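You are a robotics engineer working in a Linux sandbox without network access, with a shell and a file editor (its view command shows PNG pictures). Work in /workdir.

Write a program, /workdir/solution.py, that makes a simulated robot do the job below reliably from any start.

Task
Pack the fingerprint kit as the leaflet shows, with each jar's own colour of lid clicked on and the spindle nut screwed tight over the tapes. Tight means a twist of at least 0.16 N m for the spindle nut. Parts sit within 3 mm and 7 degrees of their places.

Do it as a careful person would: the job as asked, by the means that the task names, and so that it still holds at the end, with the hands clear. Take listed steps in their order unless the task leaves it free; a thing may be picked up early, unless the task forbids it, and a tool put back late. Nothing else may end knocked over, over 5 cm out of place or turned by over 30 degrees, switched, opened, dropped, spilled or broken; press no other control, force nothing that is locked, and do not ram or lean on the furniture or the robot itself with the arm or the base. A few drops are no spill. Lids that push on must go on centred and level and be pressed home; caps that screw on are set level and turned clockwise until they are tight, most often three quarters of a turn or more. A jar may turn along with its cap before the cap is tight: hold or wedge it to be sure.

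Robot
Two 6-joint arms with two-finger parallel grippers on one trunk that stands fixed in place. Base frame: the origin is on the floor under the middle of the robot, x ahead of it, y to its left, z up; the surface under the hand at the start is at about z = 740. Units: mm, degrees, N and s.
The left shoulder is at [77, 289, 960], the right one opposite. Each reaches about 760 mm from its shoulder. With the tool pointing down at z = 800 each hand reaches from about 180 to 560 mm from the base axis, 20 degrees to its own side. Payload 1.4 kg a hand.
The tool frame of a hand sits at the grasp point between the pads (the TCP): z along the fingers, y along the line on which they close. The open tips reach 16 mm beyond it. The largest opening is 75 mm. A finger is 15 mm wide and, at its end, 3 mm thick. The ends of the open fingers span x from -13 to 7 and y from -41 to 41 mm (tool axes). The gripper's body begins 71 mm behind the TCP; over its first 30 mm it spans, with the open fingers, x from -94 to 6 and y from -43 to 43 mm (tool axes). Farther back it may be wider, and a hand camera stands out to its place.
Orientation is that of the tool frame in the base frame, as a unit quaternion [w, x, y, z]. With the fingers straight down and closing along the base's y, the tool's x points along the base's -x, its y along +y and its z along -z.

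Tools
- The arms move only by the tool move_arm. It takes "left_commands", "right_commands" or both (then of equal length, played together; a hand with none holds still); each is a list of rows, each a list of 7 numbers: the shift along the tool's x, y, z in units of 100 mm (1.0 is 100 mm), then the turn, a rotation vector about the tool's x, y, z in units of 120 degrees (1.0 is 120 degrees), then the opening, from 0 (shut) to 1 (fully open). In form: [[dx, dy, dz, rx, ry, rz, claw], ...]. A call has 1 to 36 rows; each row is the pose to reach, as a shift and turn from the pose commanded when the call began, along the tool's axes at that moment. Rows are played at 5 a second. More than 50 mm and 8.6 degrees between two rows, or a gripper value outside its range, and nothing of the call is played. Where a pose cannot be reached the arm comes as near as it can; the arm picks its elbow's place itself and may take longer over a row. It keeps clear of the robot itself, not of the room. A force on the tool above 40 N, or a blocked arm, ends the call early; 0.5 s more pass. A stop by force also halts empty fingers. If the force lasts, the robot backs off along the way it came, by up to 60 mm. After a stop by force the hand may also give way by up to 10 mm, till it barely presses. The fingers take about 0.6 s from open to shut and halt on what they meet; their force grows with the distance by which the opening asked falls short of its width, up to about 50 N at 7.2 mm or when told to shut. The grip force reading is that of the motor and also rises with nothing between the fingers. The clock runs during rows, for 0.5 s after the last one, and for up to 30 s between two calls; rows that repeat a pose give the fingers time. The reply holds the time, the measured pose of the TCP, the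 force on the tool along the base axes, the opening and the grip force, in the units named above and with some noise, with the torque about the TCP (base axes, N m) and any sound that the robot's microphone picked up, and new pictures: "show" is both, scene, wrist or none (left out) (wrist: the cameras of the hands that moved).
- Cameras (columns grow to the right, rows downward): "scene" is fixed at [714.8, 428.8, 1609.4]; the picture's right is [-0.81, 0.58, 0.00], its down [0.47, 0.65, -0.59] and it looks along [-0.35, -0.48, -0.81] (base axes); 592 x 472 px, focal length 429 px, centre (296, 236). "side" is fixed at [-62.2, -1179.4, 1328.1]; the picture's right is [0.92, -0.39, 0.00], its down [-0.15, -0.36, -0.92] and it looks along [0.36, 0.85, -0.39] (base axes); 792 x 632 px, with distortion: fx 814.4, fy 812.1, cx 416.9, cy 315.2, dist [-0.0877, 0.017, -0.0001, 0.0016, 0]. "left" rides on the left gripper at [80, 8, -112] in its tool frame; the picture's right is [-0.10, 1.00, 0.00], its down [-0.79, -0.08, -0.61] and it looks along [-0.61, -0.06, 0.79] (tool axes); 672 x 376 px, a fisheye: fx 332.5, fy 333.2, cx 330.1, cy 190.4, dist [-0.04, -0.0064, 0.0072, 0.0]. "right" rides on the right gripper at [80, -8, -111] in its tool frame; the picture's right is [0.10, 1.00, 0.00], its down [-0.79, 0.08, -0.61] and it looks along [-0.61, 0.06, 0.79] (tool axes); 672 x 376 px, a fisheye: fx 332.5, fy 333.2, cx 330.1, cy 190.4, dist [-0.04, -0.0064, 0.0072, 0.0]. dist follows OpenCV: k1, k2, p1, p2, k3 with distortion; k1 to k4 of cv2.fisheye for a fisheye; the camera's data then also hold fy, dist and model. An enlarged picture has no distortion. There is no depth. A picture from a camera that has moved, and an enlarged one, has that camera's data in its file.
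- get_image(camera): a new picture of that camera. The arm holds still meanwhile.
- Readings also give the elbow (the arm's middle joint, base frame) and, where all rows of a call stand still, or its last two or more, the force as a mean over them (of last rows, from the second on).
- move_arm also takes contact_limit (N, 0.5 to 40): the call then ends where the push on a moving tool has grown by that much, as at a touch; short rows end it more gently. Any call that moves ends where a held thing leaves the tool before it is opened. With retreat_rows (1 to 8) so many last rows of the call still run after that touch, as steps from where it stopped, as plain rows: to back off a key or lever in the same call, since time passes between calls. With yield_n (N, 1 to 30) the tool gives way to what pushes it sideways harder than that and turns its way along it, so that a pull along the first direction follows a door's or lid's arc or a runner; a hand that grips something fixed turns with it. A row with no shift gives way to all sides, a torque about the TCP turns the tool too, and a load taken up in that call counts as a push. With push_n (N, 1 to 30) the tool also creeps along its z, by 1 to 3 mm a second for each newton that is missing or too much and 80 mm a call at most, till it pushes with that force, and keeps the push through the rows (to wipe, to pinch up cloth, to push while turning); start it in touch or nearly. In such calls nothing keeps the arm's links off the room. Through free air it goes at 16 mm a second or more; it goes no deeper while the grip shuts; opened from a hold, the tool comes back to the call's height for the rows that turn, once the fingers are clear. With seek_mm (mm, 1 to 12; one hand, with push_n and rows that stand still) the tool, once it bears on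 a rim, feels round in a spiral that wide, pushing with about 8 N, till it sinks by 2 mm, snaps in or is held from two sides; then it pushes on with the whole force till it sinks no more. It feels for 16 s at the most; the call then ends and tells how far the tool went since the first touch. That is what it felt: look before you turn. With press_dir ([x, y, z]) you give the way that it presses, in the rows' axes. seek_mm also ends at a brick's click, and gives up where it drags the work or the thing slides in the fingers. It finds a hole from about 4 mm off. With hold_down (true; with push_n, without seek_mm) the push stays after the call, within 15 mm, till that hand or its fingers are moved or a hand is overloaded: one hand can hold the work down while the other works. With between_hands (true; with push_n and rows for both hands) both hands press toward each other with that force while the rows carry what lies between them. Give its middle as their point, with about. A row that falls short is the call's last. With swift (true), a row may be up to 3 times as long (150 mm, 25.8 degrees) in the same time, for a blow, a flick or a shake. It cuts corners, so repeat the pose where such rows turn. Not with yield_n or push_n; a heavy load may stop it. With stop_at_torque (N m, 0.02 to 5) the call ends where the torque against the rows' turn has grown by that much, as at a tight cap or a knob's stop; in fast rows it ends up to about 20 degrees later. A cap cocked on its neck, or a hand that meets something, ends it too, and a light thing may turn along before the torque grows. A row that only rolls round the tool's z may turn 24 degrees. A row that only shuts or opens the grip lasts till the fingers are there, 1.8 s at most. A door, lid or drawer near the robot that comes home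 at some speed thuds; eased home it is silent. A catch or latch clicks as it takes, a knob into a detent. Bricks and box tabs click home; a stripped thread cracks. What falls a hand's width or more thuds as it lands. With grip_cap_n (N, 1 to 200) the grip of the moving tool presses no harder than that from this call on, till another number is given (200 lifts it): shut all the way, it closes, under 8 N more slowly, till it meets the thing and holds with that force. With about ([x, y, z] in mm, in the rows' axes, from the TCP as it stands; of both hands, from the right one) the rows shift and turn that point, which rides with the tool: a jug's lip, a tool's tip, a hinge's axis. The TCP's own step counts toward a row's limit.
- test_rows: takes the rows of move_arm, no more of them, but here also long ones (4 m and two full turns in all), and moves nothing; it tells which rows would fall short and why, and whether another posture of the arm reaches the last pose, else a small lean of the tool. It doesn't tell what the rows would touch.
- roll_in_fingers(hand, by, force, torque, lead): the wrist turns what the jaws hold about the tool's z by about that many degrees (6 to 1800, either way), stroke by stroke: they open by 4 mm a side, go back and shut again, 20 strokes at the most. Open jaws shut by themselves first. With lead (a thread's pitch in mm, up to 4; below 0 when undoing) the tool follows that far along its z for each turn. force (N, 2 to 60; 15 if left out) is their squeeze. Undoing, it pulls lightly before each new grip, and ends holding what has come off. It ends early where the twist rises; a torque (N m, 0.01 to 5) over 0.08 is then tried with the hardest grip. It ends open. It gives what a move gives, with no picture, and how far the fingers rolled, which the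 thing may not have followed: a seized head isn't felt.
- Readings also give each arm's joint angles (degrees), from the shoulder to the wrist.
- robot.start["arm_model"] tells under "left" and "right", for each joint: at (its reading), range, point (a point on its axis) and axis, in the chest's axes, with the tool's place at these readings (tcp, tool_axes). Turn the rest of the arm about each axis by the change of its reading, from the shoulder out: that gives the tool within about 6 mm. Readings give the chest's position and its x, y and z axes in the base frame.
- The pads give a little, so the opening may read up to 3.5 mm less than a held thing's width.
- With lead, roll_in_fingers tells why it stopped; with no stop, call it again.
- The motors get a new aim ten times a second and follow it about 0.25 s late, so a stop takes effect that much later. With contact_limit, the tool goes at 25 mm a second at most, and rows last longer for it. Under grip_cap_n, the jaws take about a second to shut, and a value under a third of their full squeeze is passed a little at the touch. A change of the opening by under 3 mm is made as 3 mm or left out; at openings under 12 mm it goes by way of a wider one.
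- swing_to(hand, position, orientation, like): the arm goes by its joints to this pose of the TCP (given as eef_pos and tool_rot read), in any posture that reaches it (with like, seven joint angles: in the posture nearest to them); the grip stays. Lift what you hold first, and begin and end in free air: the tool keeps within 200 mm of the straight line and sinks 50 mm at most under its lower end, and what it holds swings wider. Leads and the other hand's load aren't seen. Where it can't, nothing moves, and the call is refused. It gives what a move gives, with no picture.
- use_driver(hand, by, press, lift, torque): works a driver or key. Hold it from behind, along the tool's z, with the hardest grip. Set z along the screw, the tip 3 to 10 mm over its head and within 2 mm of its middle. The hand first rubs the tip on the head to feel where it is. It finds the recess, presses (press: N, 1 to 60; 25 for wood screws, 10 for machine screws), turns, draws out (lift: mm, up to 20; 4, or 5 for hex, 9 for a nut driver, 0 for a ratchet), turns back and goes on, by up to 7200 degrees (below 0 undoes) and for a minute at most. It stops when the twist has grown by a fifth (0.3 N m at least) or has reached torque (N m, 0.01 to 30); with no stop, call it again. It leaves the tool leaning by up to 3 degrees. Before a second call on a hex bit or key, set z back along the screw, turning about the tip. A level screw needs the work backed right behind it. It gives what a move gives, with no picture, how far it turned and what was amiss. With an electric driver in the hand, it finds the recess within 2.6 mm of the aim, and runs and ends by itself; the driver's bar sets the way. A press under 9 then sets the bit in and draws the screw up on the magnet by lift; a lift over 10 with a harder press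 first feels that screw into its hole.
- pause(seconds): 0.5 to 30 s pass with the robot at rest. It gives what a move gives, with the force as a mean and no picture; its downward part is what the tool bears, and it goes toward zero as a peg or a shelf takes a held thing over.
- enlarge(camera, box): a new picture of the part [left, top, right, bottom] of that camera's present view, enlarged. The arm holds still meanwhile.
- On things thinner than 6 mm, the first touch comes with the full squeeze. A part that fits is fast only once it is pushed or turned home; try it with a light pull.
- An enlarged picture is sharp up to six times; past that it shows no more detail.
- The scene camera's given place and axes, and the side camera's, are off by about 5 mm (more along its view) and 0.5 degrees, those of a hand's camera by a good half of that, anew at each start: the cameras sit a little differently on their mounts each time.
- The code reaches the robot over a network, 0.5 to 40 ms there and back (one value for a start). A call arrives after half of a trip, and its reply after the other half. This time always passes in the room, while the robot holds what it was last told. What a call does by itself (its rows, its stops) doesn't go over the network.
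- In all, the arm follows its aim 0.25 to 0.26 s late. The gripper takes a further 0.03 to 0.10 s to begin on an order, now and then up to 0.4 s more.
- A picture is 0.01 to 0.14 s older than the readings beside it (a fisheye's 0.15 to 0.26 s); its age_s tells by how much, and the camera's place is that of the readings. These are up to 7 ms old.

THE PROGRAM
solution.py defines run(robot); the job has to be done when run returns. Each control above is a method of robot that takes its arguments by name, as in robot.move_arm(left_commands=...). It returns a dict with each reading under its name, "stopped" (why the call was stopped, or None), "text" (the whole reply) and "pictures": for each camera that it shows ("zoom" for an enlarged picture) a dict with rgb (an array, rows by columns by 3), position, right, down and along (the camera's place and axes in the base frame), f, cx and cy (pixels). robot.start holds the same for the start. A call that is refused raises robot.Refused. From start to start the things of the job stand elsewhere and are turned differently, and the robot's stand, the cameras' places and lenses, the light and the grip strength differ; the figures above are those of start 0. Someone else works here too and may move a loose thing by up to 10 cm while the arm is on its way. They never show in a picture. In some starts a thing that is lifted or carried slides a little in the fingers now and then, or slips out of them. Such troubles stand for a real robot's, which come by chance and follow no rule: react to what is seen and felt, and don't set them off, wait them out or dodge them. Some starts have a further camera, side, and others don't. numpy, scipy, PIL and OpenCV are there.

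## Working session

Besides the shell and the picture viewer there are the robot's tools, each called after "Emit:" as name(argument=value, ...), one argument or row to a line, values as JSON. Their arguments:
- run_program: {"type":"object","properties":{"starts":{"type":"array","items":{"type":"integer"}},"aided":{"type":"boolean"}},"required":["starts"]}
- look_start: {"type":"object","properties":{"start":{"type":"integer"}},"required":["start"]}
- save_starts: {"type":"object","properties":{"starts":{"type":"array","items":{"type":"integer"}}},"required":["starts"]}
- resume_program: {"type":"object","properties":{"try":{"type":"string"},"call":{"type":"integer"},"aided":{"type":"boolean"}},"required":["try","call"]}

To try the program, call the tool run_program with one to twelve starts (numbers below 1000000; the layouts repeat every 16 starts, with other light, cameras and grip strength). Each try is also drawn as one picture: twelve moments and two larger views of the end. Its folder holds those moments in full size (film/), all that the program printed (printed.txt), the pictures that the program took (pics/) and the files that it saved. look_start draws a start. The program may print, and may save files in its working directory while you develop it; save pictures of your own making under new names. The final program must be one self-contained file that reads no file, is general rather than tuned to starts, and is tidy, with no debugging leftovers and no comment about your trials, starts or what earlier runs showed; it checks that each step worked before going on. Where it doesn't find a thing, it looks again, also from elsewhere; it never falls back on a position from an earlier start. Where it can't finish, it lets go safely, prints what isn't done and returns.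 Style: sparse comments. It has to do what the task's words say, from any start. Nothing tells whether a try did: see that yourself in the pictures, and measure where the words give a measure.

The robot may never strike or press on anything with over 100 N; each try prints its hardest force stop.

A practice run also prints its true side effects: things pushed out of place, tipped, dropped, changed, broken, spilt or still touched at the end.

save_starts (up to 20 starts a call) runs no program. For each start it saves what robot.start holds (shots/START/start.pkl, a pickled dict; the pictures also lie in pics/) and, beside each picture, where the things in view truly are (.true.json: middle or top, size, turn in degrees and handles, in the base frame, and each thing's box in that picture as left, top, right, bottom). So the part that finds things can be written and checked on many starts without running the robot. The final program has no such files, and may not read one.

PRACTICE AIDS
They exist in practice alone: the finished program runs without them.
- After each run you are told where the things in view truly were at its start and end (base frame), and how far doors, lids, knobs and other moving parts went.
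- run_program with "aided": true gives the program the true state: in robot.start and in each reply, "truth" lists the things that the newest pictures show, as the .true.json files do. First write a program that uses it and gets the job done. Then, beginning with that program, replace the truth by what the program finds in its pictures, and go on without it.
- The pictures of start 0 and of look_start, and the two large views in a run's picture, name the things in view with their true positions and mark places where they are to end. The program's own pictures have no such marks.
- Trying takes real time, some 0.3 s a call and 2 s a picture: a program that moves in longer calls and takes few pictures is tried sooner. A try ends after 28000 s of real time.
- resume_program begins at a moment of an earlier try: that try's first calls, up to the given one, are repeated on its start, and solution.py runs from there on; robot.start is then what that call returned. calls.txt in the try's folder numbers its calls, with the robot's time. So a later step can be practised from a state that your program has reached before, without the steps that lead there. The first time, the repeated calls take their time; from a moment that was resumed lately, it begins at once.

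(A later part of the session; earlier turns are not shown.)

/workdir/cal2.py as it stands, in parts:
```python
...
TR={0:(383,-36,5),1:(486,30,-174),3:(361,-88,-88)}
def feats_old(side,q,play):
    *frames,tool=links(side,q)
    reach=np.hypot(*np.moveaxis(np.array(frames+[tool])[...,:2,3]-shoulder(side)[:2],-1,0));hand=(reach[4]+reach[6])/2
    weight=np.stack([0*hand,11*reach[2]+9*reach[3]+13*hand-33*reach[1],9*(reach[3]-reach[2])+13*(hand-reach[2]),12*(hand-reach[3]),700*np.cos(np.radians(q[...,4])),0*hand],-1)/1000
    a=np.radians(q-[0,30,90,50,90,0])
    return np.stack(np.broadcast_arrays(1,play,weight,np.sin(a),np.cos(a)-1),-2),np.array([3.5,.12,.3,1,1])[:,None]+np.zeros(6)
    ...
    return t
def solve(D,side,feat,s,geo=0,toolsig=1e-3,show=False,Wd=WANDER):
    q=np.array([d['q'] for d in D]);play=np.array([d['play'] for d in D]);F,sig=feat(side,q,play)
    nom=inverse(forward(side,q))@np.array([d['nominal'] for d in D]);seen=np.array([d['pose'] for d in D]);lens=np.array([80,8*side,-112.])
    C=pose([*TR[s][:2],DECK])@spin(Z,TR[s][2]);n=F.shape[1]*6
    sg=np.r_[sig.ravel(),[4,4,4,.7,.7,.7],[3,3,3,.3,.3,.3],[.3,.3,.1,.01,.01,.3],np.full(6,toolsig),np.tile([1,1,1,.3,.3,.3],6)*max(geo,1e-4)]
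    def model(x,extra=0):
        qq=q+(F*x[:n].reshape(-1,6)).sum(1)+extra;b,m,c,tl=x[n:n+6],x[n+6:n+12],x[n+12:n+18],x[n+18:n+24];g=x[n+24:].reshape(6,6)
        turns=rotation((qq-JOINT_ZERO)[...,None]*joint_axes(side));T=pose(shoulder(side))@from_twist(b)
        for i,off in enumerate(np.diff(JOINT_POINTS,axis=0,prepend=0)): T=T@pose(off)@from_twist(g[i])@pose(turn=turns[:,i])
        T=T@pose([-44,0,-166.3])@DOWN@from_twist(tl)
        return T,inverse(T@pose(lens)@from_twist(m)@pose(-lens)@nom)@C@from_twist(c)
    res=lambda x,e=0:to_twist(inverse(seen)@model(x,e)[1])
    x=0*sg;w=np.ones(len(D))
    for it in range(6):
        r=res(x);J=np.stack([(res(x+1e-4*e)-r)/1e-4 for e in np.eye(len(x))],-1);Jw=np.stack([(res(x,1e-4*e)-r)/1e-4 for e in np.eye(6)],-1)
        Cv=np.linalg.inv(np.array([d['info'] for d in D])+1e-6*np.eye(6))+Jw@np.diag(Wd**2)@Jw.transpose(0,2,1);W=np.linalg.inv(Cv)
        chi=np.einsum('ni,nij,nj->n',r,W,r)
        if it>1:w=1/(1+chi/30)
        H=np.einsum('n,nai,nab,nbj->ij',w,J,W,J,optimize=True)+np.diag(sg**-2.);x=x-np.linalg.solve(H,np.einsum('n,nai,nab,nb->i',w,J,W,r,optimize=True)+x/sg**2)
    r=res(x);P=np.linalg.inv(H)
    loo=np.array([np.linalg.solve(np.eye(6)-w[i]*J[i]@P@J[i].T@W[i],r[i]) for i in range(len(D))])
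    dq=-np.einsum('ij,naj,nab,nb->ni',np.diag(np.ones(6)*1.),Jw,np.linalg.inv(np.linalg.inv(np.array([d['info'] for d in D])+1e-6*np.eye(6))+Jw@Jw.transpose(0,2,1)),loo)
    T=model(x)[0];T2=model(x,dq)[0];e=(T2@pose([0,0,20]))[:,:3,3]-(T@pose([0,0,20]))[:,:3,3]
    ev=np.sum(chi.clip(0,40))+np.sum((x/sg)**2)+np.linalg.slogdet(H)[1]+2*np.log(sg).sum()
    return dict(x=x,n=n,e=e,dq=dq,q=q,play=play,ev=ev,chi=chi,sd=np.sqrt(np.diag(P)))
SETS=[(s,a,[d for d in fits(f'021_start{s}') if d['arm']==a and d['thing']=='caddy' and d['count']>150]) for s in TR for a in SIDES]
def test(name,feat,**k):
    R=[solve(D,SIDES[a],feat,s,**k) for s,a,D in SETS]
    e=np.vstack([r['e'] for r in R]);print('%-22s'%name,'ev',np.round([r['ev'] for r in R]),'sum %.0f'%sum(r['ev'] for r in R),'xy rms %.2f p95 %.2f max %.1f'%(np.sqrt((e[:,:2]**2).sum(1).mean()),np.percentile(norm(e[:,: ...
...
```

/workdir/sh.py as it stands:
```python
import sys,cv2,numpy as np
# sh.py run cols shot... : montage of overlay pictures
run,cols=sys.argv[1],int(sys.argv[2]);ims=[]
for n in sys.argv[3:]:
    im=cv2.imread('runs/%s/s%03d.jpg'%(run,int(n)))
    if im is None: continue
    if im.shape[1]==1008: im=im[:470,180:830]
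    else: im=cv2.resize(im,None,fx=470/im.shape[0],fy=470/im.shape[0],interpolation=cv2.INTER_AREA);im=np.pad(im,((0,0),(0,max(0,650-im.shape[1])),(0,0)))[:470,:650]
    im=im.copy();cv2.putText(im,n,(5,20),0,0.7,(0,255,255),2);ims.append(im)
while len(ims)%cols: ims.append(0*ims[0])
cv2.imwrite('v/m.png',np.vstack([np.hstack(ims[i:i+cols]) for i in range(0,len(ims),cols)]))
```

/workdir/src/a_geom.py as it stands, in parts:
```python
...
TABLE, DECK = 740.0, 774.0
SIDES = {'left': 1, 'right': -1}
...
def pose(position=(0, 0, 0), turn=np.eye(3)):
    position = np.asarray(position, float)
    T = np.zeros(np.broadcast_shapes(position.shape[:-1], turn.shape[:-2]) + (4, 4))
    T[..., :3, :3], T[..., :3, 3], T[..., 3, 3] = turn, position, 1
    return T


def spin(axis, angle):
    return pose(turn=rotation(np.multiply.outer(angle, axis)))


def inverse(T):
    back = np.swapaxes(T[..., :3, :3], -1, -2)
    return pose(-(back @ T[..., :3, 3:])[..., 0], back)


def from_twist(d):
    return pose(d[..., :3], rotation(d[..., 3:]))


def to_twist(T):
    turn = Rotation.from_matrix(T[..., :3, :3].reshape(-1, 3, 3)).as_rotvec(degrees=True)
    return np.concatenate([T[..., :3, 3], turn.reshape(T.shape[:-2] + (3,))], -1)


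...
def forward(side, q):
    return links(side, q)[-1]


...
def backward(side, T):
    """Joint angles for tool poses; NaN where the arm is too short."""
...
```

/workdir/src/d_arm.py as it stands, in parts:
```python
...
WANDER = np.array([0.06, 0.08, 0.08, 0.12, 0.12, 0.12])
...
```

```bash
cd /workdir && python3 sh.py 021_start0 3 82 93 101; grep -n -B6 "shot 82 \|shot 93 \|shot 101 " runs/021_start0/log.txt | cut -c1-200; grep -n -B6 "shot 51 " runs/021_start1/log.txt | cut -c1-200
```

```text
435-   shot 81 t 363.00
436-  travel right [462.95 -64.37 879.46] via 879.46 800.00 short 18.00
437-POSE right [30.85 59.74 40.12 75.58 88.74  0.62]
438-      right caddy NO share 0.30 n 101 shown 0.48 sur 3.37 [ 3.92 -1.38  2.25  0.01 -0.67 -0.07]
439-      right caddy ok share 0.92 n 333 shown 0.48 sur 4.26 [10.72 -1.38  1.93  0.33 -1.19 -0.08]
440-      right caddy ok share 0.92 n 334 shown 0.48 sur 3.49 [10.75 -1.45  2.11  0.31 -1.03 -0.02]
441:   shot 82 t 369.00
--
480-      right caddy ok share 0.95 n 409 shown 0.63 sur 2.64 [-1.33 -1.04 -1.67 -0.17  0.26 -0.01]
481-   shot 92 t 429.80
482-  travel right [525.28 -38.33 909.9 ] via 858.73 800.00 short 18.00
483-POSE right [ 29.23  54.79  41.49  60.5   79.71 -27.3 ]
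484-      right caddy ok share 0.80 n 226 shown 0.41 sur 6.59 [ 6.04 -1.37 -0.02 -0.07 -0.69 -0.53]
485-      right caddy ok share 0.82 n 233 shown 0.41 sur 2.36 [ 6.05 -1.59  0.18  0.01 -0.66 -0.57]
486:   shot 93 t 436.10
--
513-      right caddy ok share 1.00 n 473 shown 0.70 sur 0.85 [ 0.68 -0.04  0.12  0.   -0.1  -0.07]
514-   shot 100 t 472.10
515-  travel right [452.25 -24.11 914.8 ] via 852.72 800.00 short 18.00
516-POSE right [ 30.63  51.52  46.41  80.6   58.89 -99.6 ]
517-      right caddy ok share 0.90 n 447 shown 0.74 sur 4.66 [ 3.57 -0.74 -0.18  0.02 -0.3  -0.35]
518-      right caddy ok share 0.93 n 459 shown 0.74 sur 2.20 [ 3.67 -0.8  -0.13  0.11 -0.24 -0.35]
519:   shot 101 t 477.20
289-      left caddy ok share 0.92 n 465 shown 0.74 sur 1.09 [-0.01  0.49 -0.38  0.05 -0.02 -0.09]
290-   shot 50 t 184.00
291-  travel left [555.31  93.81 887.31] via 886.39 800.00 short 18.00
292-POSE left [ 27.65  63.12  31.52  75.02 117.82  77.1 ]
293-      left caddy ok share 0.86 n 149 shown 0.24 sur 7.73 [-6.04  2.56  0.52  0.3   0.95 -0.29]
294-      left caddy ok share 0.95 n 165 shown 0.24 sur 3.61 [-6.6   1.59 -0.03  0.35  0.9  -0.69]
295:   shot 51 t 191.60
```

View /workdir/v/m.png

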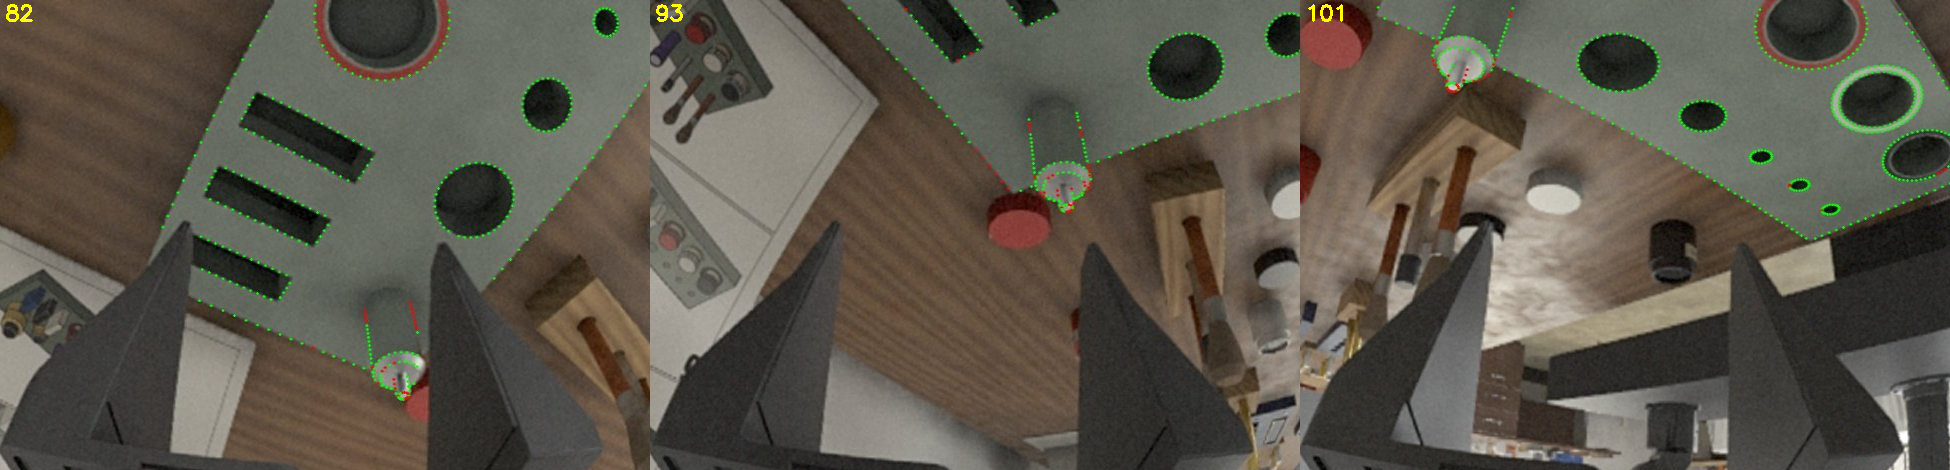

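```bash
cd /workdir && cat > t10.py <<'P'
from cal2 import *
for k in (1,2):
  s,a,D=SETS[k];side=SIDES[a];r=solve(D,side,feats_old,s);x=r['x'];n=r['n'];lens=np.array([80,8*side,-112.])
  C=pose([*TR[s][:2],DECK])@spin(Z,TR[s][2])@from_twist(x[n+12:n+18]);M=pose(lens)@from_twist(x[n+6:n+12])@pose(-lens)
  print(s,a)
  for d in sorted(D,key=lambda d:-d['q'][2]):
    R=forward(side,d['q']);T=C@inverse(d['pose'])@inverse(M@inverse(R)@d['nominal']);sw=spin(Z,side*d['q'][0])[:3,:3]
    e=T[:3,3]-R[:3,3];rot=to_twist(T@inverse(R))[3:]
    print(d['q'].round(0),R[:3,3].round(0),'e',e.round(1),'plane',(sw@e).round(1),'rot',(sw@rot).round(1),'dq',(backward(side,T)-d['q']).round(1))
P
python3 t10.py
```

```text
0 right
[ 43.   2. 129.   1. 103.  13.] [372. -43. 917.] e [  5.6 -15.3 -16.5] plane [ -6.4 -15.  -16.5] rot [ 0.2  4.5 -2.2] dq [-2.2  2.8 -1.6  3.3 -0.   0.1]
[ 54.   8. 124.  50. 108. 106.] [234. -76. 858.] e [  8.8 -19.   -5. ] plane [-10.3 -18.3  -5. ] rot [-1.5  4.2 -2.2] dq [-2.8  2.3 -1.3  3.   1.7 -0.5]
[ 52.  -0. 123.  30. 109.  40.] [289. -51. 913.] e [  5.5 -17.2 -10.6] plane [-10.2 -14.9 -10.6] rot [-0.6  4.3 -2. ] dq [-2.3  2.2 -0.8  2.7  0.5 -0.6]
[ 54.   5. 123.  34. 104.  47.] [255. -45. 879.] e [  5.9 -17.6  -8. ] plane [-10.8 -15.1  -8. ] rot [-0.9  4.4 -1.9] dq [-2.3  2.2 -1.1  3.1  0.9 -0.6]
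[ 40.   9. 122.  35.  94.  30.] [285. -96. 859.] e [  2.3 -15.   -5.3] plane [ -8.  -12.9  -5.3] rot [-1.   4.5 -2.1] dq [-1.9  2.7 -2.1  3.9  1.1  0. ]
[ 56.   8. 121.  39. 118.  76.] [270. -54. 874.] e [  8.7 -19.2  -7.1] plane [-11.2 -17.9  -7.1] rot [-1.1  4.  -2.2] dq [-2.7  2.  -0.9  2.5  1.1 -0.7]
[ 69.  12. 120.  22. 111.  44.] [222.  36. 868.] e [ 13.4 -21.4 -11.8] plane [-15.2 -20.2 -11.8] rot [-0.9  4.6 -2.3] dq [-2.8  1.8 -0.4  2.9  0.8 -0.9]
[ 64.  15. 117.  48. 103. -75.] [262. -63. 872.] e [ 10.8 -21.8  -2.4] plane [-14.9 -19.2  -2.4] rot [-1.8  4.5 -2.4] dq [-2.8  1.9 -0.9  3.4  1.9 -0.4]
[  53.    6.  116.   54.   89. -103.] [282. -71. 905.] e [  5.9 -20.3  -5.6] plane [-12.6 -17.   -5.6] rot [-1.6  4.7 -2.2] dq [-2.3  2.3 -1.4  3.8  1.7 -0.1]
[ -7.  -8. 115.  73.  90.  -7.] [ 249. -330.  964.] e [-4.   0.7 -0.6] plane [-4.1  0.2 -0.6] rot [-0.6  3.8 -2.6] dq [-0.1  2.7 -1.5  2.6  0.5  2.5]
[ 46.  13. 111.  51.  89.  -2.] [263. -88. 885.] e [  3.4 -16.4  -1.7] plane [ -9.3 -13.9  -1.7] rot [-1.5  4.6 -2. ] dq [-1.9  2.4 -2.1  4.2  1.5  0.1]
[ 46.   5. 110.  30.  89.  -1.] [330. -15. 951.] e [  4.7 -18.2 -13.5] plane [ -9.9 -15.9 -13.5] rot [-0.4  5.1 -2.6] dq [-2.1  2.5 -1.5  4.2  0.6  0.1]
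[ 40.  19. 107.  37. 105.  50.] [361. -63. 873.] e [  2.8 -15.5  -7. ] plane [ -7.7 -13.8  -7. ] rot [-0.8  4.2 -2.2] dq [-1.7  2.5 -2.4  4.2  1.   0.3]
[ 42.  15. 104.  38.  81. -24.] [343. -32. 909.] e [  2.9 -17.9  -8.9] plane [ -9.9 -15.3  -8.9] rot [-0.9  5.1 -2.5] dq [-1.8  2.6 -2.3  4.8  1.2  0.3]
[ 68.  16. 103.  55.  88. -64.] [221.   1. 901.] e [ 11.7 -22.8  -5.3] plane [-16.6 -19.5  -5.3] rot [-1.8  5.1 -2.4] dq [-2.5  1.9 -0.8  4.   1.9 -0.2]
[ 24.  20. 103.  54.  74.  81.] [347. -80. 901.] e [  2.7 -10.9  -4.5] plane [ -1.8 -11.   -4.5] rot [-1.3  4.9 -2.2] dq [-1.2  3.  -3.5  5.1  1.4  1. ]
[ 21.  24. 102.  50.  74.  87.] [377. -84. 885.] e [ 1.8 -9.8 -5.2] plane [-1.9 -9.8 -5.2] rot [-1.2  4.9 -2.1] dq [-1.   3.  -3.7  5.3  1.3  1.1]
[ 39.  24. 102.  49. 109.  88.] [362. -72. 858.] e [  3.5 -15.3  -4.8] plane [ -6.8 -14.1  -4.8] rot [-1.2  4.  -2.1] dq [-1.6  2.6 -2.8  4.3  1.3  0.5]
[ 47.  23. 100.  44.  82. -45.] [326. -26. 873.] e [  4.9 -20.3  -5.6] plane [-11.5 -17.5  -5.6] rot [-1.5  5.1 -2.6] dq [-2.   2.6 -2.6  5.   1.6  0.3]
[ 49.  22.  99.  57. 108.  97.] [314. -26. 885.] e [  6.7 -17.8  -4.9] plane [ -9.  -16.8  -4.9] rot [-1.4  4.1 -2.1] dq [-2.   2.2 -2.   3.9  1.4  0.2]
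[ 41.  24.  98.  48.  75. 109.] [325.  37. 905.] e [  7.5 -16.4 -10.2] plane [ -5.  -17.4 -10.2] rot [-1.4  5.1 -2.3] dq [-1.8  2.7 -2.9  5.3  1.6  0.3]
[44. 28. 97. 50. 89. 92.] [316.  11. 863.] e [  6.2 -16.3  -5.3] plane [ -6.8 -16.1  -5.3] rot [-1.6  4.5 -2.2] dq [-1.6  2.4 -2.9  5.   1.7  0.5]
[57. 26. 97. 52. 89. 47.] [231.  24. 871.] e [  8.8 -19.   -5.1] plane [-11.  -17.8  -5.1] rot [-1.7  4.9 -2.1] dq [-2.   2.2 -1.9  4.6  1.8  0. ]
[-36.   9.  97.  70.  90. -28.] [ 284. -488.  967.] e [-3.6 11.5 -3.6] plane [-9.6  7.2 -3.6] rot [ 0.2  4.7 -2.1] dq [ 0.9  2.4 -1.5  3.7 -0.2  3.1]
[34.  9. 97. 70. 89. 12.] [ 289. -129.  971.] e [  0.4 -13.1  -2. ] plane [ -7.1 -11.1  -2. ] rot [-1.1  4.4 -2.2] dq [-1.6  2.5 -2.   3.9  1.2  0.5]
[ 51.  29.  96.  24. 104.  27.] [376.  52. 875.] e [  7.2 -19.5 -12. ] plane [-10.4 -18.  -12. ] rot [-0.6  4.6 -2.4] dq [-2.   2.3 -2.3  4.5  0.8  0.1]
[ 40.  28.  94.  57.  59. -99.] [330.  -7. 874.] e [  3.8 -18.5  -6. ] plane [ -9.  -16.6  -6. ] rot [-1.8  5.6 -1.9] dq [-1.6  2.9 -3.5  5.9  1.9  0.4]
[ 28.  31.  93.  13.  62. -32.] [496.  -7. 904.] e [  2.1 -12.8 -15.5] plane [ -4.  -12.3 -15.5] rot [-0.2  5.7 -2.3] dq [-1.1  3.1 -4.1  6.3  1.   0.8]
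[ 40.  33.  91.  51.  89. -68.] [392. -69. 853.] e [  2.6 -18.6  -2.9] plane [-10.  -15.9  -2.9] rot [-1.3  4.7 -2.4] dq [-1.8  2.8 -3.4  5.3  1.4  0.6]
[ 55.  34.  89.  59. 102. -63.] [334. -30. 869.] e [  8.9 -20.3  -1.1] plane [-11.7 -18.8  -1.1] rot [-1.8  4.3 -2.4] dq [-2.2  2.3 -2.3  4.3  1.8  0.3]
[ 39.  34.  89.  53.  89. -28.] [371. -70. 853.] e [  1.4 -15.5  -1.5] plane [ -8.6 -13.   -1.5] rot [-1.3  4.6 -2.1] dq [-1.4  2.8 -3.5  5.3  1.4  0.7]
[42. 31. 88. 27. 95. 10.] [435.  31. 896.] e [  4.5 -17.9 -12.4] plane [ -8.7 -16.2 -12.4] rot [-0.4  4.8 -2.4] dq [-1.7  2.7 -3.1  5.2  0.8  0.4]
[50. 30. 87. 58. 88. 68.] [285.  36. 889.] e [  7.7 -18.2  -6. ] plane [ -8.9 -17.6  -6. ] rot [-1.6  4.8 -2.2] dq [-1.9  2.4 -2.5  4.9  1.7  0.3]
[28. 38. 83. 54. 89. 71.] [417. -60. 854.] e [  1.2 -12.   -3.9] plane [ -4.6 -11.2  -3.9] rot [-1.2  4.5 -2.1] dq [-1.   3.1 -4.5  5.9  1.3  1. ]
[ 50.  33.  81.  58. 108.  81.] [348.  28. 891.] e [  7.7 -19.4  -6.3] plane [-10.  -18.3  -6.3] rot [-1.3  4.2 -2.3] dq [-1.9  2.3 -2.4  4.4  1.4  0.3]
[ 36.  34.  81.  55.  80. -62.] [419. -51. 884.] e [  0.5 -16.9  -4.9] plane [ -9.6 -14.   -4.9] rot [-1.4  5.  -2.2] dq [-1.3  3.  -3.9  5.7  1.5  0.8]
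[ 40.  33.  80.  53. 117.  69.] [436. -40. 901.] e [  4.2 -16.9  -6.8] plane [ -7.6 -15.7  -6.8] rot [-1.   3.8 -2.2] dq [-1.6  2.7 -3.1  4.5  1.2  0.4]
[ 48.  31.  78.  73. 102. -65.] [370. -71. 931.] e [  5.6 -17.5  -0.4] plane [ -9.1 -15.9  -0.4] rot [-1.6  3.9 -2.4] dq [-1.8  2.5 -2.6  4.2  1.6  0.7]
[37. 41. 74. 60. 89. 23.] [382. -28. 865.] e [  2.2 -15.1  -2.6] plane [ -7.4 -13.3  -2.6] rot [-1.5  4.7 -2.1] dq [-1.3  3.1 -4.3  5.8  1.5  0.7]
[ 55.  45.  69.  61.  89. -23.] [324.  47. 858.] e [  8.3 -21.2  -3.8] plane [-12.5 -19.1  -3.8] rot [-1.7  4.9 -2.5] dq [-1.9  2.7 -3.2  5.4  1.8  0.5]
[-3. 34. 67. 67. 89. -4.] [ 489. -321.  948.] e [-5.6 -1.  -3.3] plane [-5.5 -1.2 -3.3] rot [-0.2  4.5 -2.3] dq [-0.1  3.8 -5.5  6.1  0.6  2.1]
[21. 46. 66. 66. 74. 74.] [453. -58. 880.] e [  1.1 -10.   -3.8] plane [-2.6 -9.7 -3.8] rot [-1.3  4.9 -2. ] dq [-0.8  3.9 -6.2  6.9  1.4  1.2]
[ 30.  47.  62.  67.  78. -94.] [482. -65. 875.] e [ -1.1 -15.8  -5.5] plane [ -8.9 -13.1  -5.5] rot [-1.4  5.  -2.1] dq [-1.   4.  -6.   6.8  1.5  1. ]
[37. 56. 49. 50. 94. 12.] [504.  27. 862.] e [  0.1 -16.2 -10.3] plane [ -9.6 -13.1 -10.3] rot [-0.7  5.  -2.2] dq [-1.1  4.8 -7.7  7.9  1.1  0.8]
[ 44.  56.  48.  79. 101. -55.] [429. -32. 877.] e [  5.1 -18.7  -1.6] plane [ -9.5 -16.9  -1.6] rot [-1.7  4.4 -2.3] dq [-1.7  4.5 -6.8  6.8  1.7  0.8]
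[  31.   52.   46.   81.   59. -100.] [458.  -8. 911.] e [ -3.2 -14.9  -9. ] plane [-10.3 -11.2  -9. ] rot [-1.4  6.  -1.7] dq [-0.8  5.4 -8.2  8.4  1.4  1. ]
[ 29.  55.  41.  60.  80. -27.] [531. -25. 908.] e [ -6.8 -11.8 -14.5] plane [-11.6  -7.  -14.5] rot [-0.5  6.2 -1.8] dq [ -0.5   6.9 -11.   10.1   1.    1. ]
[31. 60. 40. 76. 89.  1.] [466. -53. 867.] e [ -7.1 -11.5  -5.4] plane [-12.   -6.2  -5.4] rot [-1.1  5.8 -2. ] dq [ -0.5   6.9 -11.4  10.2   1.2   1.4]
1 left
[ 49.   1. 132.   2. 108.  22.] [337.  35. 901.] e [  4.8   9.7 -10.4] plane [ -4.2  10.  -10.4] rot [ 2.1  3.9 -0.2] dq [-1.   2.3 -1.5  2.3  0.8 -2.4]
[ -8.  -8. 115.  73.  90.  -7.] [247. 331. 965.] e [-1.3 -0.3 -0.2] plane [-1.4 -0.1 -0.2] rot [ 1.   2.6 -0.9] dq [ 0.9  2.1 -1.2  1.7  1.   0. ]
[ 38.  18. 114.   7.  62. -28.] [377. -22. 892.] e [  4.1   7.2 -11. ] plane [ -1.2   8.3 -11. ] rot [ 2.1  3.  -0.1] dq [-0.4  2.2 -2.6  4.2  1.3 -2. ]
[ 46.   5. 110.  32.  89.   2.] [326.  19. 949.] e [ 5.2 12.  -9.6] plane [-5.  12.1 -9.6] rot [ 2.1  3.6 -0.1] dq [-1.1  2.2 -1.5  2.9  1.2 -2.1]
[24. 25. 98. 54. 73. 88.] [369.  63. 896.] e [ 0.4  5.8 -3.8] plane [-2.   5.5 -3.8] rot [ 1.7  2.8 -1.2] dq [-0.2  2.4 -3.3  4.1  1.7 -1.4]
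[33.  8. 97. 71. 89. 14.] [287. 135. 972.] e [ 2.   9.  -1.5] plane [-3.2  8.6 -1.5] rot [ 1.7  3.1 -1.1] dq [-0.5  2.2 -1.9  2.7  1.7 -1.7]
[ 51.  26.  97.  58. 118.  99.] [328.  30. 876.] e [ 4.8 10.7 -1.5] plane [-5.3 10.5 -1.5] rot [ 1.5  3.8 -1.1] dq [-0.9  1.9 -2.3  3.   1.6 -2.2]
[ 26.  28.  97.  45.  44. -79.] [387.  37. 883.] e [ 1.5  5.6 -6. ] plane [-1.2  5.7 -6. ] rot [ 1.8  2.5 -0.7] dq [-0.2  2.4 -3.2  4.4  1.7 -1.5]
[ 18.  32.  96.  10.  62. -29.] [527.  82. 879.] e [ 1.2  3.7 -9.6] plane [-0.1  3.9 -9.6] rot [ 1.9  2.9 -0.1] dq [ 0.1  2.3 -3.4  4.6  1.5 -1.3]
[-36.  10.  96.  71.  89. -26.] [284. 486. 966.] e [-1.6 -8.9 -1.7] plane [-6.5 -6.2 -1.7] rot [ 0.7  3.2 -1.3] dq [ 1.6  1.5 -0.9  2.6  0.6  0.3]
[ 30.  31.  95.  27. 107.  36.] [476.  86. 858.] e [ 0.9  9.2 -5. ] plane [-3.8  8.4 -5. ] rot [ 1.7  3.7 -0.4] dq [-0.5  2.3 -3.3  4.2  1.1 -1.6]
[ 31.  27.  90.  59.  88. 108.] [390.  48. 899.] e [-0.1  7.3 -3.8] plane [-3.9  6.2 -3.8] rot [ 1.7  3.2 -1.3] dq [-0.3  2.4 -3.2  4.1  1.6 -1.6]
[ 39.  30.  89.  49. 107.  66.] [399.  41. 877.] e [ 2.3 10.7 -3.2] plane [-4.8  9.8 -3.2] rot [ 1.6  3.7 -0.8] dq [-0.7  2.3 -3.1  3.9  1.3 -1.8]
[ 51.  36.  87.  52. 103. -94.] [394.  10. 862.] e [ 7.2 10.7 -1.5] plane [-3.9 12.3 -1.5] rot [ 1.7  3.7 -0.8] dq [-1.1  2.1 -2.8  3.9  1.7 -2. ]
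[31. 31. 85. 61. 88. 83.] [385.  49. 894.] e [-0.4  8.  -3.4] plane [-4.4  6.7 -3.4] rot [ 1.7  3.3 -1.3] dq [-0.2  2.5 -3.4  4.3  1.7 -1.6]
[ 36.  37.  82.  57.  88. 108.] [394.  -4. 864.] e [ 1.9  9.5 -4.1] plane [-4.1  8.8 -4.1] rot [ 1.7  3.2 -1.1] dq [-0.6  2.4 -3.7  4.5  1.6 -1.7]
[ 29.  35.  82.  34.  73. -28.] [484.  35. 892.] e [ 0.9  6.7 -7.1] plane [-2.4  6.3 -7.1] rot [ 2.   3.1 -0.5] dq [-0.1  2.5 -3.7  4.7  1.5 -1.5]
[  60.   38.   81.   55.  102. -100.] [357. -57. 877.] e [ 7.1  9.7 -2.8] plane [-4.9 11.  -2.8] rot [ 1.9  3.8 -1.2] dq [-0.8  2.  -2.5  3.8  1.8 -2.2]
[24. 39. 80. 57. 88. 95.] [451.  76. 862.] e [-0.7  6.3 -3. ] plane [-3.2  5.4 -3. ] rot [ 1.6  3.1 -1.2] dq [-0.1  2.6 -4.1  4.6  1.6 -1.4]
[ 47.  31.  79.  74. 102. -62.] [366.  80. 933.] e [7.1 9.3 0.8] plane [-1.9 11.5  0.8] rot [ 1.4  3.  -0.9] dq [-1.   2.1 -2.5  3.1  1.6 -1.9]
[  51.   33.   79.   68.   79. -111.] [338. -28. 900.] e [ 7.2 11.8 -2.9] plane [-4.6 13.  -2.9] rot [ 2.   3.2 -1. ] dq [-1.   2.3 -3.1  4.2  2.1 -1.9]
[13. 28. 77. 72. 89. 75.] [436. 164. 948.] e [-3.3  3.8 -2.6] plane [-4.1  2.9 -2.6] rot [ 1.3  3.3 -1.4] dq [ 0.2  2.6 -3.6  4.2  1.3 -1.3]
[ 34.  42.  76.  59.  89. -69.] [442.  83. 853.] e [ 2.9  8.4 -0.9] plane [-2.4  8.6 -0.9] rot [ 1.6  3.3 -1.1] dq [-0.5  2.7 -4.1  4.7  1.5 -1.6]
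[ 39.  40.  75.  63. 108.  95.] [413.  22. 866.] e [ 3.  10.4 -2. ] plane [-4.3  9.9 -2. ] rot [ 1.5  3.5 -0.9] dq [-0.7  2.6 -3.9  4.3  1.5 -1.7]
[ 55.  41.  74.  71. 117. 110.] [337. -33. 869.] e [ 7.1 11.6 -1.4] plane [-5.5 12.4 -1.4] rot [ 1.5  3.8 -1.1] dq [-1.   2.3 -3.1  3.6  1.8 -2.1]
[41. 37. 74. 66. 98. 89.] [382.  -5. 895.] e [ 1.8  9.6 -3.4] plane [-4.9  8.4 -3.4] rot [ 1.7  3.5 -1.3] dq [-0.5  2.6 -3.7  4.3  1.7 -1.8]
[48. 39. 71. 50. 98. 29.] [389. -56. 901.] e [ 4.9 12.8 -6.5] plane [-6.1 12.3 -6.5] rot [ 1.9  3.8 -0.6] dq [-0.8  2.6 -3.4  4.3  1.4 -2. ]
[ 36.  44.  70.  62.  79. -80.] [440.  37. 861.] e [ 2.3  8.3 -2.5] plane [-3.   8.1 -2.5] rot [ 1.8  3.1 -1.2] dq [-0.3  2.9 -4.4  5.   1.8 -1.7]
[ 49.  48.  68.  54. 133.  81.] [448. -20. 858.] e [ 5.3 11.8 -2.4] plane [-5.4 11.8 -2.4] rot [ 1.5  4.3 -0.5] dq [-0.9  2.4 -3.7  4.   1.3 -2.4]
[ 36.  50.  66.  56. 133.  86.] [508.  76. 851.] e [ 1.2  6.5 -0.9] plane [-2.8  6.  -0.9] rot [ 1.3  4.  -0.9] dq [-0.3  2.8 -4.7  4.6  1.2 -1.9]
[ 46.  44.  66.  71. 133.  97.] [435.  25. 897.] e [ 4.   8.7 -0.1] plane [-3.5  8.9 -0.1] rot [ 1.4  4.  -0.9] dq [-0.6  2.6 -4.1  4.1  1.5 -2.1]
[-3. 35. 65. 69. 89. -1.] [487. 319. 946.] e [-4.  -0.6 -1. ] plane [-4.1 -0.4 -1. ] rot [ 1.2  3.2 -0.8] dq [ 0.5  2.7 -4.1  4.6  1.1 -0.5]
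[32. 48. 64. 58. 95. 41.] [458.  36. 857.] e [ 1.7 10.5 -2.6] plane [-4.1  9.8 -2.6] rot [ 1.7  3.4 -0.8] dq [-0.5  3.2 -5.2  5.4  1.5 -1.6]
[ 36.  46.  64.  58. 106.  63.] [466.  19. 874.] e [ 1.7 10.4 -3.7] plane [-4.7  9.4 -3.7] rot [ 1.6  3.7 -0.7] dq [-0.6  3.1 -5.   5.1  1.4 -1.6]
[ 39.  51.  63.  69. 102. -64.] [450.  78. 850.] e [5.4 8.5 1.5] plane [-1.1 10.   1.5] rot [ 1.4  3.3 -1. ] dq [-0.7  3.1 -5.2  5.   1.6 -1.6]
[ 52.  48.  61.  68.  88. -32.] [346. -40. 874.] e [ 7.5 12.6 -1.8] plane [-5.4 13.6 -1.8] rot [ 1.9  3.5 -0.9] dq [-0.9  2.9 -4.2  4.8  1.8 -1.9]
[  24.   46.   58.   79.   59. -101.] [459.  71. 904.] e [ 1.   5.3 -3.5] plane [-1.2  5.2 -3.5] rot [ 1.6  2.6 -1.2] dq [-0.   3.7 -6.   5.5  1.7 -1.3]
[ 40.  48.  58.  71.  88. -67.] [440.  33. 887.] e [ 4.2  9.3 -0.5] plane [-2.7  9.8 -0.5] rot [ 1.7  3.2 -1. ] dq [-0.6  3.3 -5.5  5.3  1.7 -1.6]
[ 32.  49.  57.  71.  88. -57.] [467.  81. 879.] e [ 2.6  8.9 -0.9] plane [-2.6  8.9 -0.9] rot [ 1.5  3.3 -0.9] dq [-0.5  3.6 -5.9  5.6  1.5 -1.4]
[ 43.  55.  57.  69. 133.  97.] [472.  25. 851.] e [ 3.1  7.8 -0.5] plane [-3.1  7.8 -0.5] rot [ 1.4  4.1 -1. ] dq [-0.5  3.4 -5.7  5.1  1.4 -2. ]
[ 51.  55.  57.  68. 103. -78.] [422. -22. 853.] e [ 5.8  8.5 -0.4] plane [-3.   9.8 -0.4] rot [ 1.7  3.6 -1.3] dq [-0.6  3.1 -4.9  5.   1.7 -1.9]
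[ 26.  53.  55.  66.  79. -75.] [510.  93. 853.] e [ 1.2  7.8 -2.6] plane [-2.3  7.6 -2.6] rot [ 1.6  3.1 -0.9] dq [-0.3  4.  -6.9  6.2  1.5 -1.4]
[ 43.  51.  55.  78. 102. -59.] [429.  51. 887.] e [6.2 9.2 1.2] plane [-1.7 11.   1.2] rot [ 1.5  3.3 -1. ] dq [-0.8  3.4 -5.5  5.1  1.7 -1.6]
[ 38.  51.  53.  70. 103. -97.] [509.  55. 896.] e [ 3.7  8.6 -3.1] plane [-2.3  9.1 -3.1] rot [ 1.6  3.8 -0.8] dq [-0.6  3.9 -6.3  5.7  1.5 -1.6]
[32. 52. 53. 53. 97. 25.] [513.  22. 876.] e [-0.7  7.8 -5.6] plane [-4.7  6.3 -5.6] rot [ 1.7  3.7 -0.8] dq [-0.1  3.8 -6.4  6.   1.3 -1.5]
[ 22.  54.  51.  72.  88. 102.] [514.  68. 874.] e [-2.2  4.5 -4.5] plane [-3.8  3.4 -4.5] rot [ 1.5  3.3 -1.3] dq [ 0.1  4.3 -7.5  6.5  1.5 -1.2]
[ 40.  56.  45.  80. 118. 101.] [460.  10. 878.] e [ 2.7  9.9 -1.4] plane [-4.4  9.3 -1.4] rot [ 1.4  3.7 -1.1] dq [-0.6  4.2 -7.4  6.   1.5 -1.8]
[ 36.  62.  40.  75.  89. -10.] [447.  24. 853.] e [ 1.3 11.7 -1.6] plane [-5.8 10.2 -1.6] rot [ 1.6  3.8 -0.9] dq [ -0.6   6.1 -10.9   8.7   1.5  -1.5]
[40. 62. 37. 78. 89. 65.] [418. -52. 869.] e [-0.4 11.3 -4.8] plane [-7.5  8.4 -4.8] rot [ 1.8  3.9 -1. ] dq [ -0.3   6.6 -11.9   9.2   1.8  -1.4]
[ 43.  62.  36.  78.  88. -98.] [470. -32. 866.] e [ 0.8  9.5 -4.3] plane [-5.9  7.5 -4.3] rot [ 1.8  3.9 -1.1] dq [ -0.3   7.2 -13.    9.8   1.8  -1.5]
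[ 28.  63.  32.  75. 118.  77.] [555.  85. 880.] e [-6.2  8.6 -4.3] plane [-9.5  4.7 -4.3] rot [ 1.1  5.  -0.2] dq [-0.2  nan  nan  nan  1.1 -0.6]
```

```bash
cd /workdir && sed -i 's/def solve(D,side,feat,s,geo=0/def solve(D,side,feat,s,base=[4,4,4,.7,.7,.7],geo=0/; s/sg=np.r_\[sig.ravel(),\[4,4,4,.7,.7,.7\]/sg=np.r_[sig.ravel(),base/' cal2.py && cat > t9.py <<'P'
from cal2 import *
B=[10,6,6,.3,.7,.3]
def mk(sigs,onset=52,p=2):
    def f(side,q,play):
        F,sig=feats_old(side,q,play)
        st=(np.maximum(onset-q[:,2],0)/10)**p
        return np.concatenate([F,st[:,None,None]+0*F[:,:1]],1),np.array(sigs,float)[:,None]+np.zeros(6)
    return f
test('old',feats_old)
test('base',feats_old,base=B)
R=test('base+stretch',mk([3,.12,.3,1,1,.3]),base=B)
R=test('base+stretch lin',mk([3,.12,.3,1,1,.3],50,1),base=B)
R=test('small sin',mk([3,.12,.3,.3,.3,.3],50,1),base=B)
R=test('no sin',mk([3,.12,.3,.001,.001,.3],50,1),base=B)
R=test('small sin, w',mk([3,.08,.1,.3,.3,.3],50,1),base=B)
for r,(s,a,D) in zip(R,SETS):
    print(s,a,'base',r['x'][r['n']:r['n']+6]);print(r['x'][:r['n']].reshape(-1,6))
P
python3 t9.py
```

```text
old                    ev [291. 407. 378. 277. 267. 282.] sum 1902 xy rms 0.96 p95 1.51 max 6.4 dq [0.07 0.09 0.14 0.12 0.08 0.1 ]
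base                   ev [292. 394. 371. 278. 268. 283.] sum 1885 xy rms 0.96 p95 1.51 max 6.4 dq [0.07 0.09 0.14 0.12 0.08 0.1 ]
base+stretch           ev [291. 323. 317. 298. 285. 282.] sum 1795 xy rms 0.70 p95 1.32 max 3.8 dq [0.06 0.08 0.11 0.11 0.08 0.08]
base+stretch lin       ev [291. 315. 329. 292. 279. 282.] sum 1788 xy rms 0.71 p95 1.40 max 3.1 dq [0.06 0.08 0.11 0.12 0.08 0.09]
small sin              ev [273. 303. 314. 276. 263. 263.] sum 1693 xy rms 0.70 p95 1.40 max 2.9 dq [0.06 0.08 0.12 0.12 0.08 0.09]
no sin                 ev [263. 303. 311. 266. 253. 251.] sum 1647 xy rms 0.71 p95 1.34 max 3.0 dq [0.06 0.09 0.13 0.13 0.08 0.09]
small sin, w           ev [267. 297. 311. 272. 257. 260.] sum 1664 xy rms 0.70 p95 1.35 max 3.0 dq [0.06 0.08 0.12 0.12 0.08 0.09]
0 left base [-4.62  0.84  1.44  0.08 -0.43 -0.  ]
[[ 0.19 -0.04 -0.05 -2.13 -0.73 -2.49]
 [-0.12 -0.04  0.02 -0.06 -0.03 -0.03]
 [ 0.    0.03  0.06  0.05  0.03  0.  ]
 [-0.03 -0.01 -0.11 -0.21 -0.38 -0.05]
 [-0.11  0.04 -0.16  0.16  0.07 -0.05]
 [ 0.03  0.03  0.13  0.2   0.   -0.  ]]
0 right base [16.96 -1.68 -6.44  0.07 -1.22  0.  ]
[[-0.02  0.57 -0.27  4.88  0.74  1.86]
 [-0.13 -0.06 -0.   -0.04 -0.06 -0.03]
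 [ 0.    0.02  0.05  0.06  0.03  0.  ]
 [-0.01  0.04 -0.21 -0.46 -0.43 -0.02]
 [ 0.05 -0.15 -0.4   0.22  0.    0.03]
 [ 0.55  0.09  0.57  0.33 -0.2   0.19]]
1 left base [12.56 -1.79 -4.6  -0.11 -0.83 -0.  ]
[[ 0.2   0.51 -0.26  3.46  1.22 -1.1 ]
 [-0.15 -0.06 -0.03 -0.07 -0.   -0.03]
 [ 0.   -0.01  0.06  0.09  0.03  0.  ]
 [ 0.01  0.16 -0.14 -0.42 -0.44 -0.03]
 [ 0.03 -0.23 -0.15  0.33  0.16  0.06]
 [ 0.05 -0.21  0.55  0.19 -0.03  0.22]]
1 right base [-0.03  4.18 -2.06  0.12 -0.91  0.  ]
[[ 0.34  0.5  -0.05 -0.23  1.33 -1.81]
 [-0.13 -0.05 -0.02 -0.09 -0.03 -0.04]
 [ 0.    0.01  0.05  0.06  0.04  0.  ]
 [ 0.01  0.19  0.01 -0.28 -0.48 -0.02]
 [ 0.05 -0.07 -0.25  0.09 -0.1  -0.03]
 [-0.01 -0.07  0.21 -0.11  0.03  0.  ]]
3 left base [-2.76  3.71 -0.79  0.08 -0.76  0.01]
[[-0.63  0.05 -0.28 -0.86 -2.37  1.77]
 [-0.12 -0.04  0.01 -0.05 -0.03 -0.04]
 [ 0.    0.04  0.06  0.05  0.04  0.  ]
 [ 0.06  0.09  0.01 -0.29 -0.47 -0.02]
 [ 0.03 -0.08 -0.15  0.29 -0.15  0.02]
 [ 0.05 -0.04 -0.    0.03 -0.01  0.02]]
3 right base [-0.76 -3.22 -2.79 -0.23 -1.28 -0.01]
[[-0.82  0.6  -0.1   0.07 -2.27  1.66]
 [-0.16 -0.04 -0.   -0.04 -0.02 -0.03]
 [ 0.    0.03  0.05  0.11  0.04  0.  ]
 [ 0.05  0.14 -0.07 -0.32 -0.48 -0.02]
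 [-0.03  0.14 -0.08  0.15  0.07 -0.01]
 [ 0.    0.    0.    0.    0.    0.  ]]
```

```bash
cd /workdir && cat > t9.py <<'P'
from cal2 import *
B=[10,6,6,.3,.9,.3]
def mk(sigs,onset=50,p=1):
    def f(side,q,play):
        F,sig=feats_old(side,q,play)
        st=(np.maximum(onset-q[:,2],0)/10)**p
        return np.concatenate([F[:,:3],st[:,None,None]+0*F[:,:1]],1),np.array([np.zeros(6)+s for s in sigs],float)
    return f
R=test('a',mk([3,.12,.3,.3]),base=B)
for r,(s,a,D) in zip(R,SETS):
    print(s,a,'base',r['x'][r['n']:r['n']+6]);print(r['x'][:r['n']].reshape(-1,6))
R=test('w/2',mk([3,.12,.3,.3]),base=B,Wd=WANDER/2)
R=test('w.7',mk([3,.12,.3,.3]),base=B,Wd=WANDER*.7)
R=test('b',mk([[1,1,1,3.5,2.5,2.5],[.13,.06,.04,.07,.05,.05],[.1,.1,.1,.3,.7,.1],.3]),base=B,Wd=WANDER*.7)
R=test('b2',mk([[1,1,1,3.5,2.5,2.5],[.13,.06,.04,.07,.05,.05],[.1,.1,.1,.3,.7,.1],.3],54,2),base=B,Wd=WANDER*.7)
P
python3 t9.py
```

```text
a                      ev [264. 302. 311. 266. 253. 250.] sum 1645 xy rms 0.71 p95 1.35 max 3.0 dq [0.06 0.09 0.13 0.13 0.08 0.09]
0 left base [-4.79  1.07  1.49  0.12 -0.42 -0.  ]
[[ 0.21 -0.07 -0.17 -2.16 -0.74 -2.46]
 [-0.12 -0.05  0.   -0.08 -0.04 -0.04]
 [ 0.    0.03  0.07  0.19  0.53  0.  ]
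 [ 0.01  0.04  0.13  0.19  0.01 -0.01]]
0 right base [16.78 -1.83 -5.93  0.05 -1.2   0.  ]
[[-0.04  0.51 -0.33  4.73  0.74  1.84]
 [-0.14 -0.07 -0.   -0.08 -0.07 -0.04]
 [ 0.    0.03  0.05  0.31  0.53  0.  ]
 [ 0.55  0.16  0.65  0.31 -0.2   0.2 ]]
1 left base [12.38 -1.62 -4.12 -0.11 -0.81 -0.  ]
[[ 0.2   0.27 -0.13  3.29  1.22 -1.13]
 [-0.15 -0.07 -0.03 -0.1  -0.01 -0.03]
 [ 0.    0.02  0.04  0.39  0.62  0.  ]
 [ 0.05 -0.17  0.56  0.15 -0.02  0.22]]
1 right base [-0.11  4.18 -1.76  0.09 -0.91  0.  ]
[[ 0.32  0.25  0.17 -0.38  1.32 -1.79]
 [-0.14 -0.05 -0.03 -0.1  -0.04 -0.05]
 [ 0.    0.04  0.02  0.29  0.64  0.  ]
 [-0.01 -0.06  0.25 -0.15  0.04  0.02]]
3 left base [-2.88  3.74 -0.31  0.08 -0.75  0.01]
[[-0.6   0.05 -0.15 -1.05 -2.36  1.75]
 [-0.12 -0.05  0.01 -0.06 -0.04 -0.04]
 [ 0.    0.05  0.04  0.3   0.61  0.  ]
 [ 0.05 -0.01 -0.01 -0.02 -0.01  0.02]]
3 right base [-0.99 -3.3  -2.56 -0.24 -1.26 -0.01]
[[-0.79  0.45 -0.03 -0.03 -2.27  1.66]
 [-0.15 -0.04 -0.01 -0.07 -0.03 -0.04]
 [ 0.    0.05  0.03  0.34  0.64  0.  ]
 [ 0.    0.    0.    0.    0.    0.  ]]
w/2                    ev [490. 520. 542. 453. 459. 438.] sum 2903 xy rms 0.70 p95 1.35 max 2.9 dq [0.06 0.09 0.14 0.13 0.08 0.09]
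w.7                    ev [360. 398. 414. 340. 333. 326.] sum 2172 xy rms 0.71 p95 1.34 max 3.0 dq [0.06 0.09 0.13 0.13 0.08 0.09]
b                      ev [344. 380. 397. 323. 316. 307.] sum 2066 xy rms 0.71 p95 1.32 max 2.9 dq [0.06 0.09 0.13 0.13 0.08 0.09]
b2                     ev [345. 376. 376. 332. 324. 307.] sum 2061 xy rms 0.70 p95 1.29 max 3.2 dq [0.06 0.08 0.12 0.12 0.08 0.09]
```

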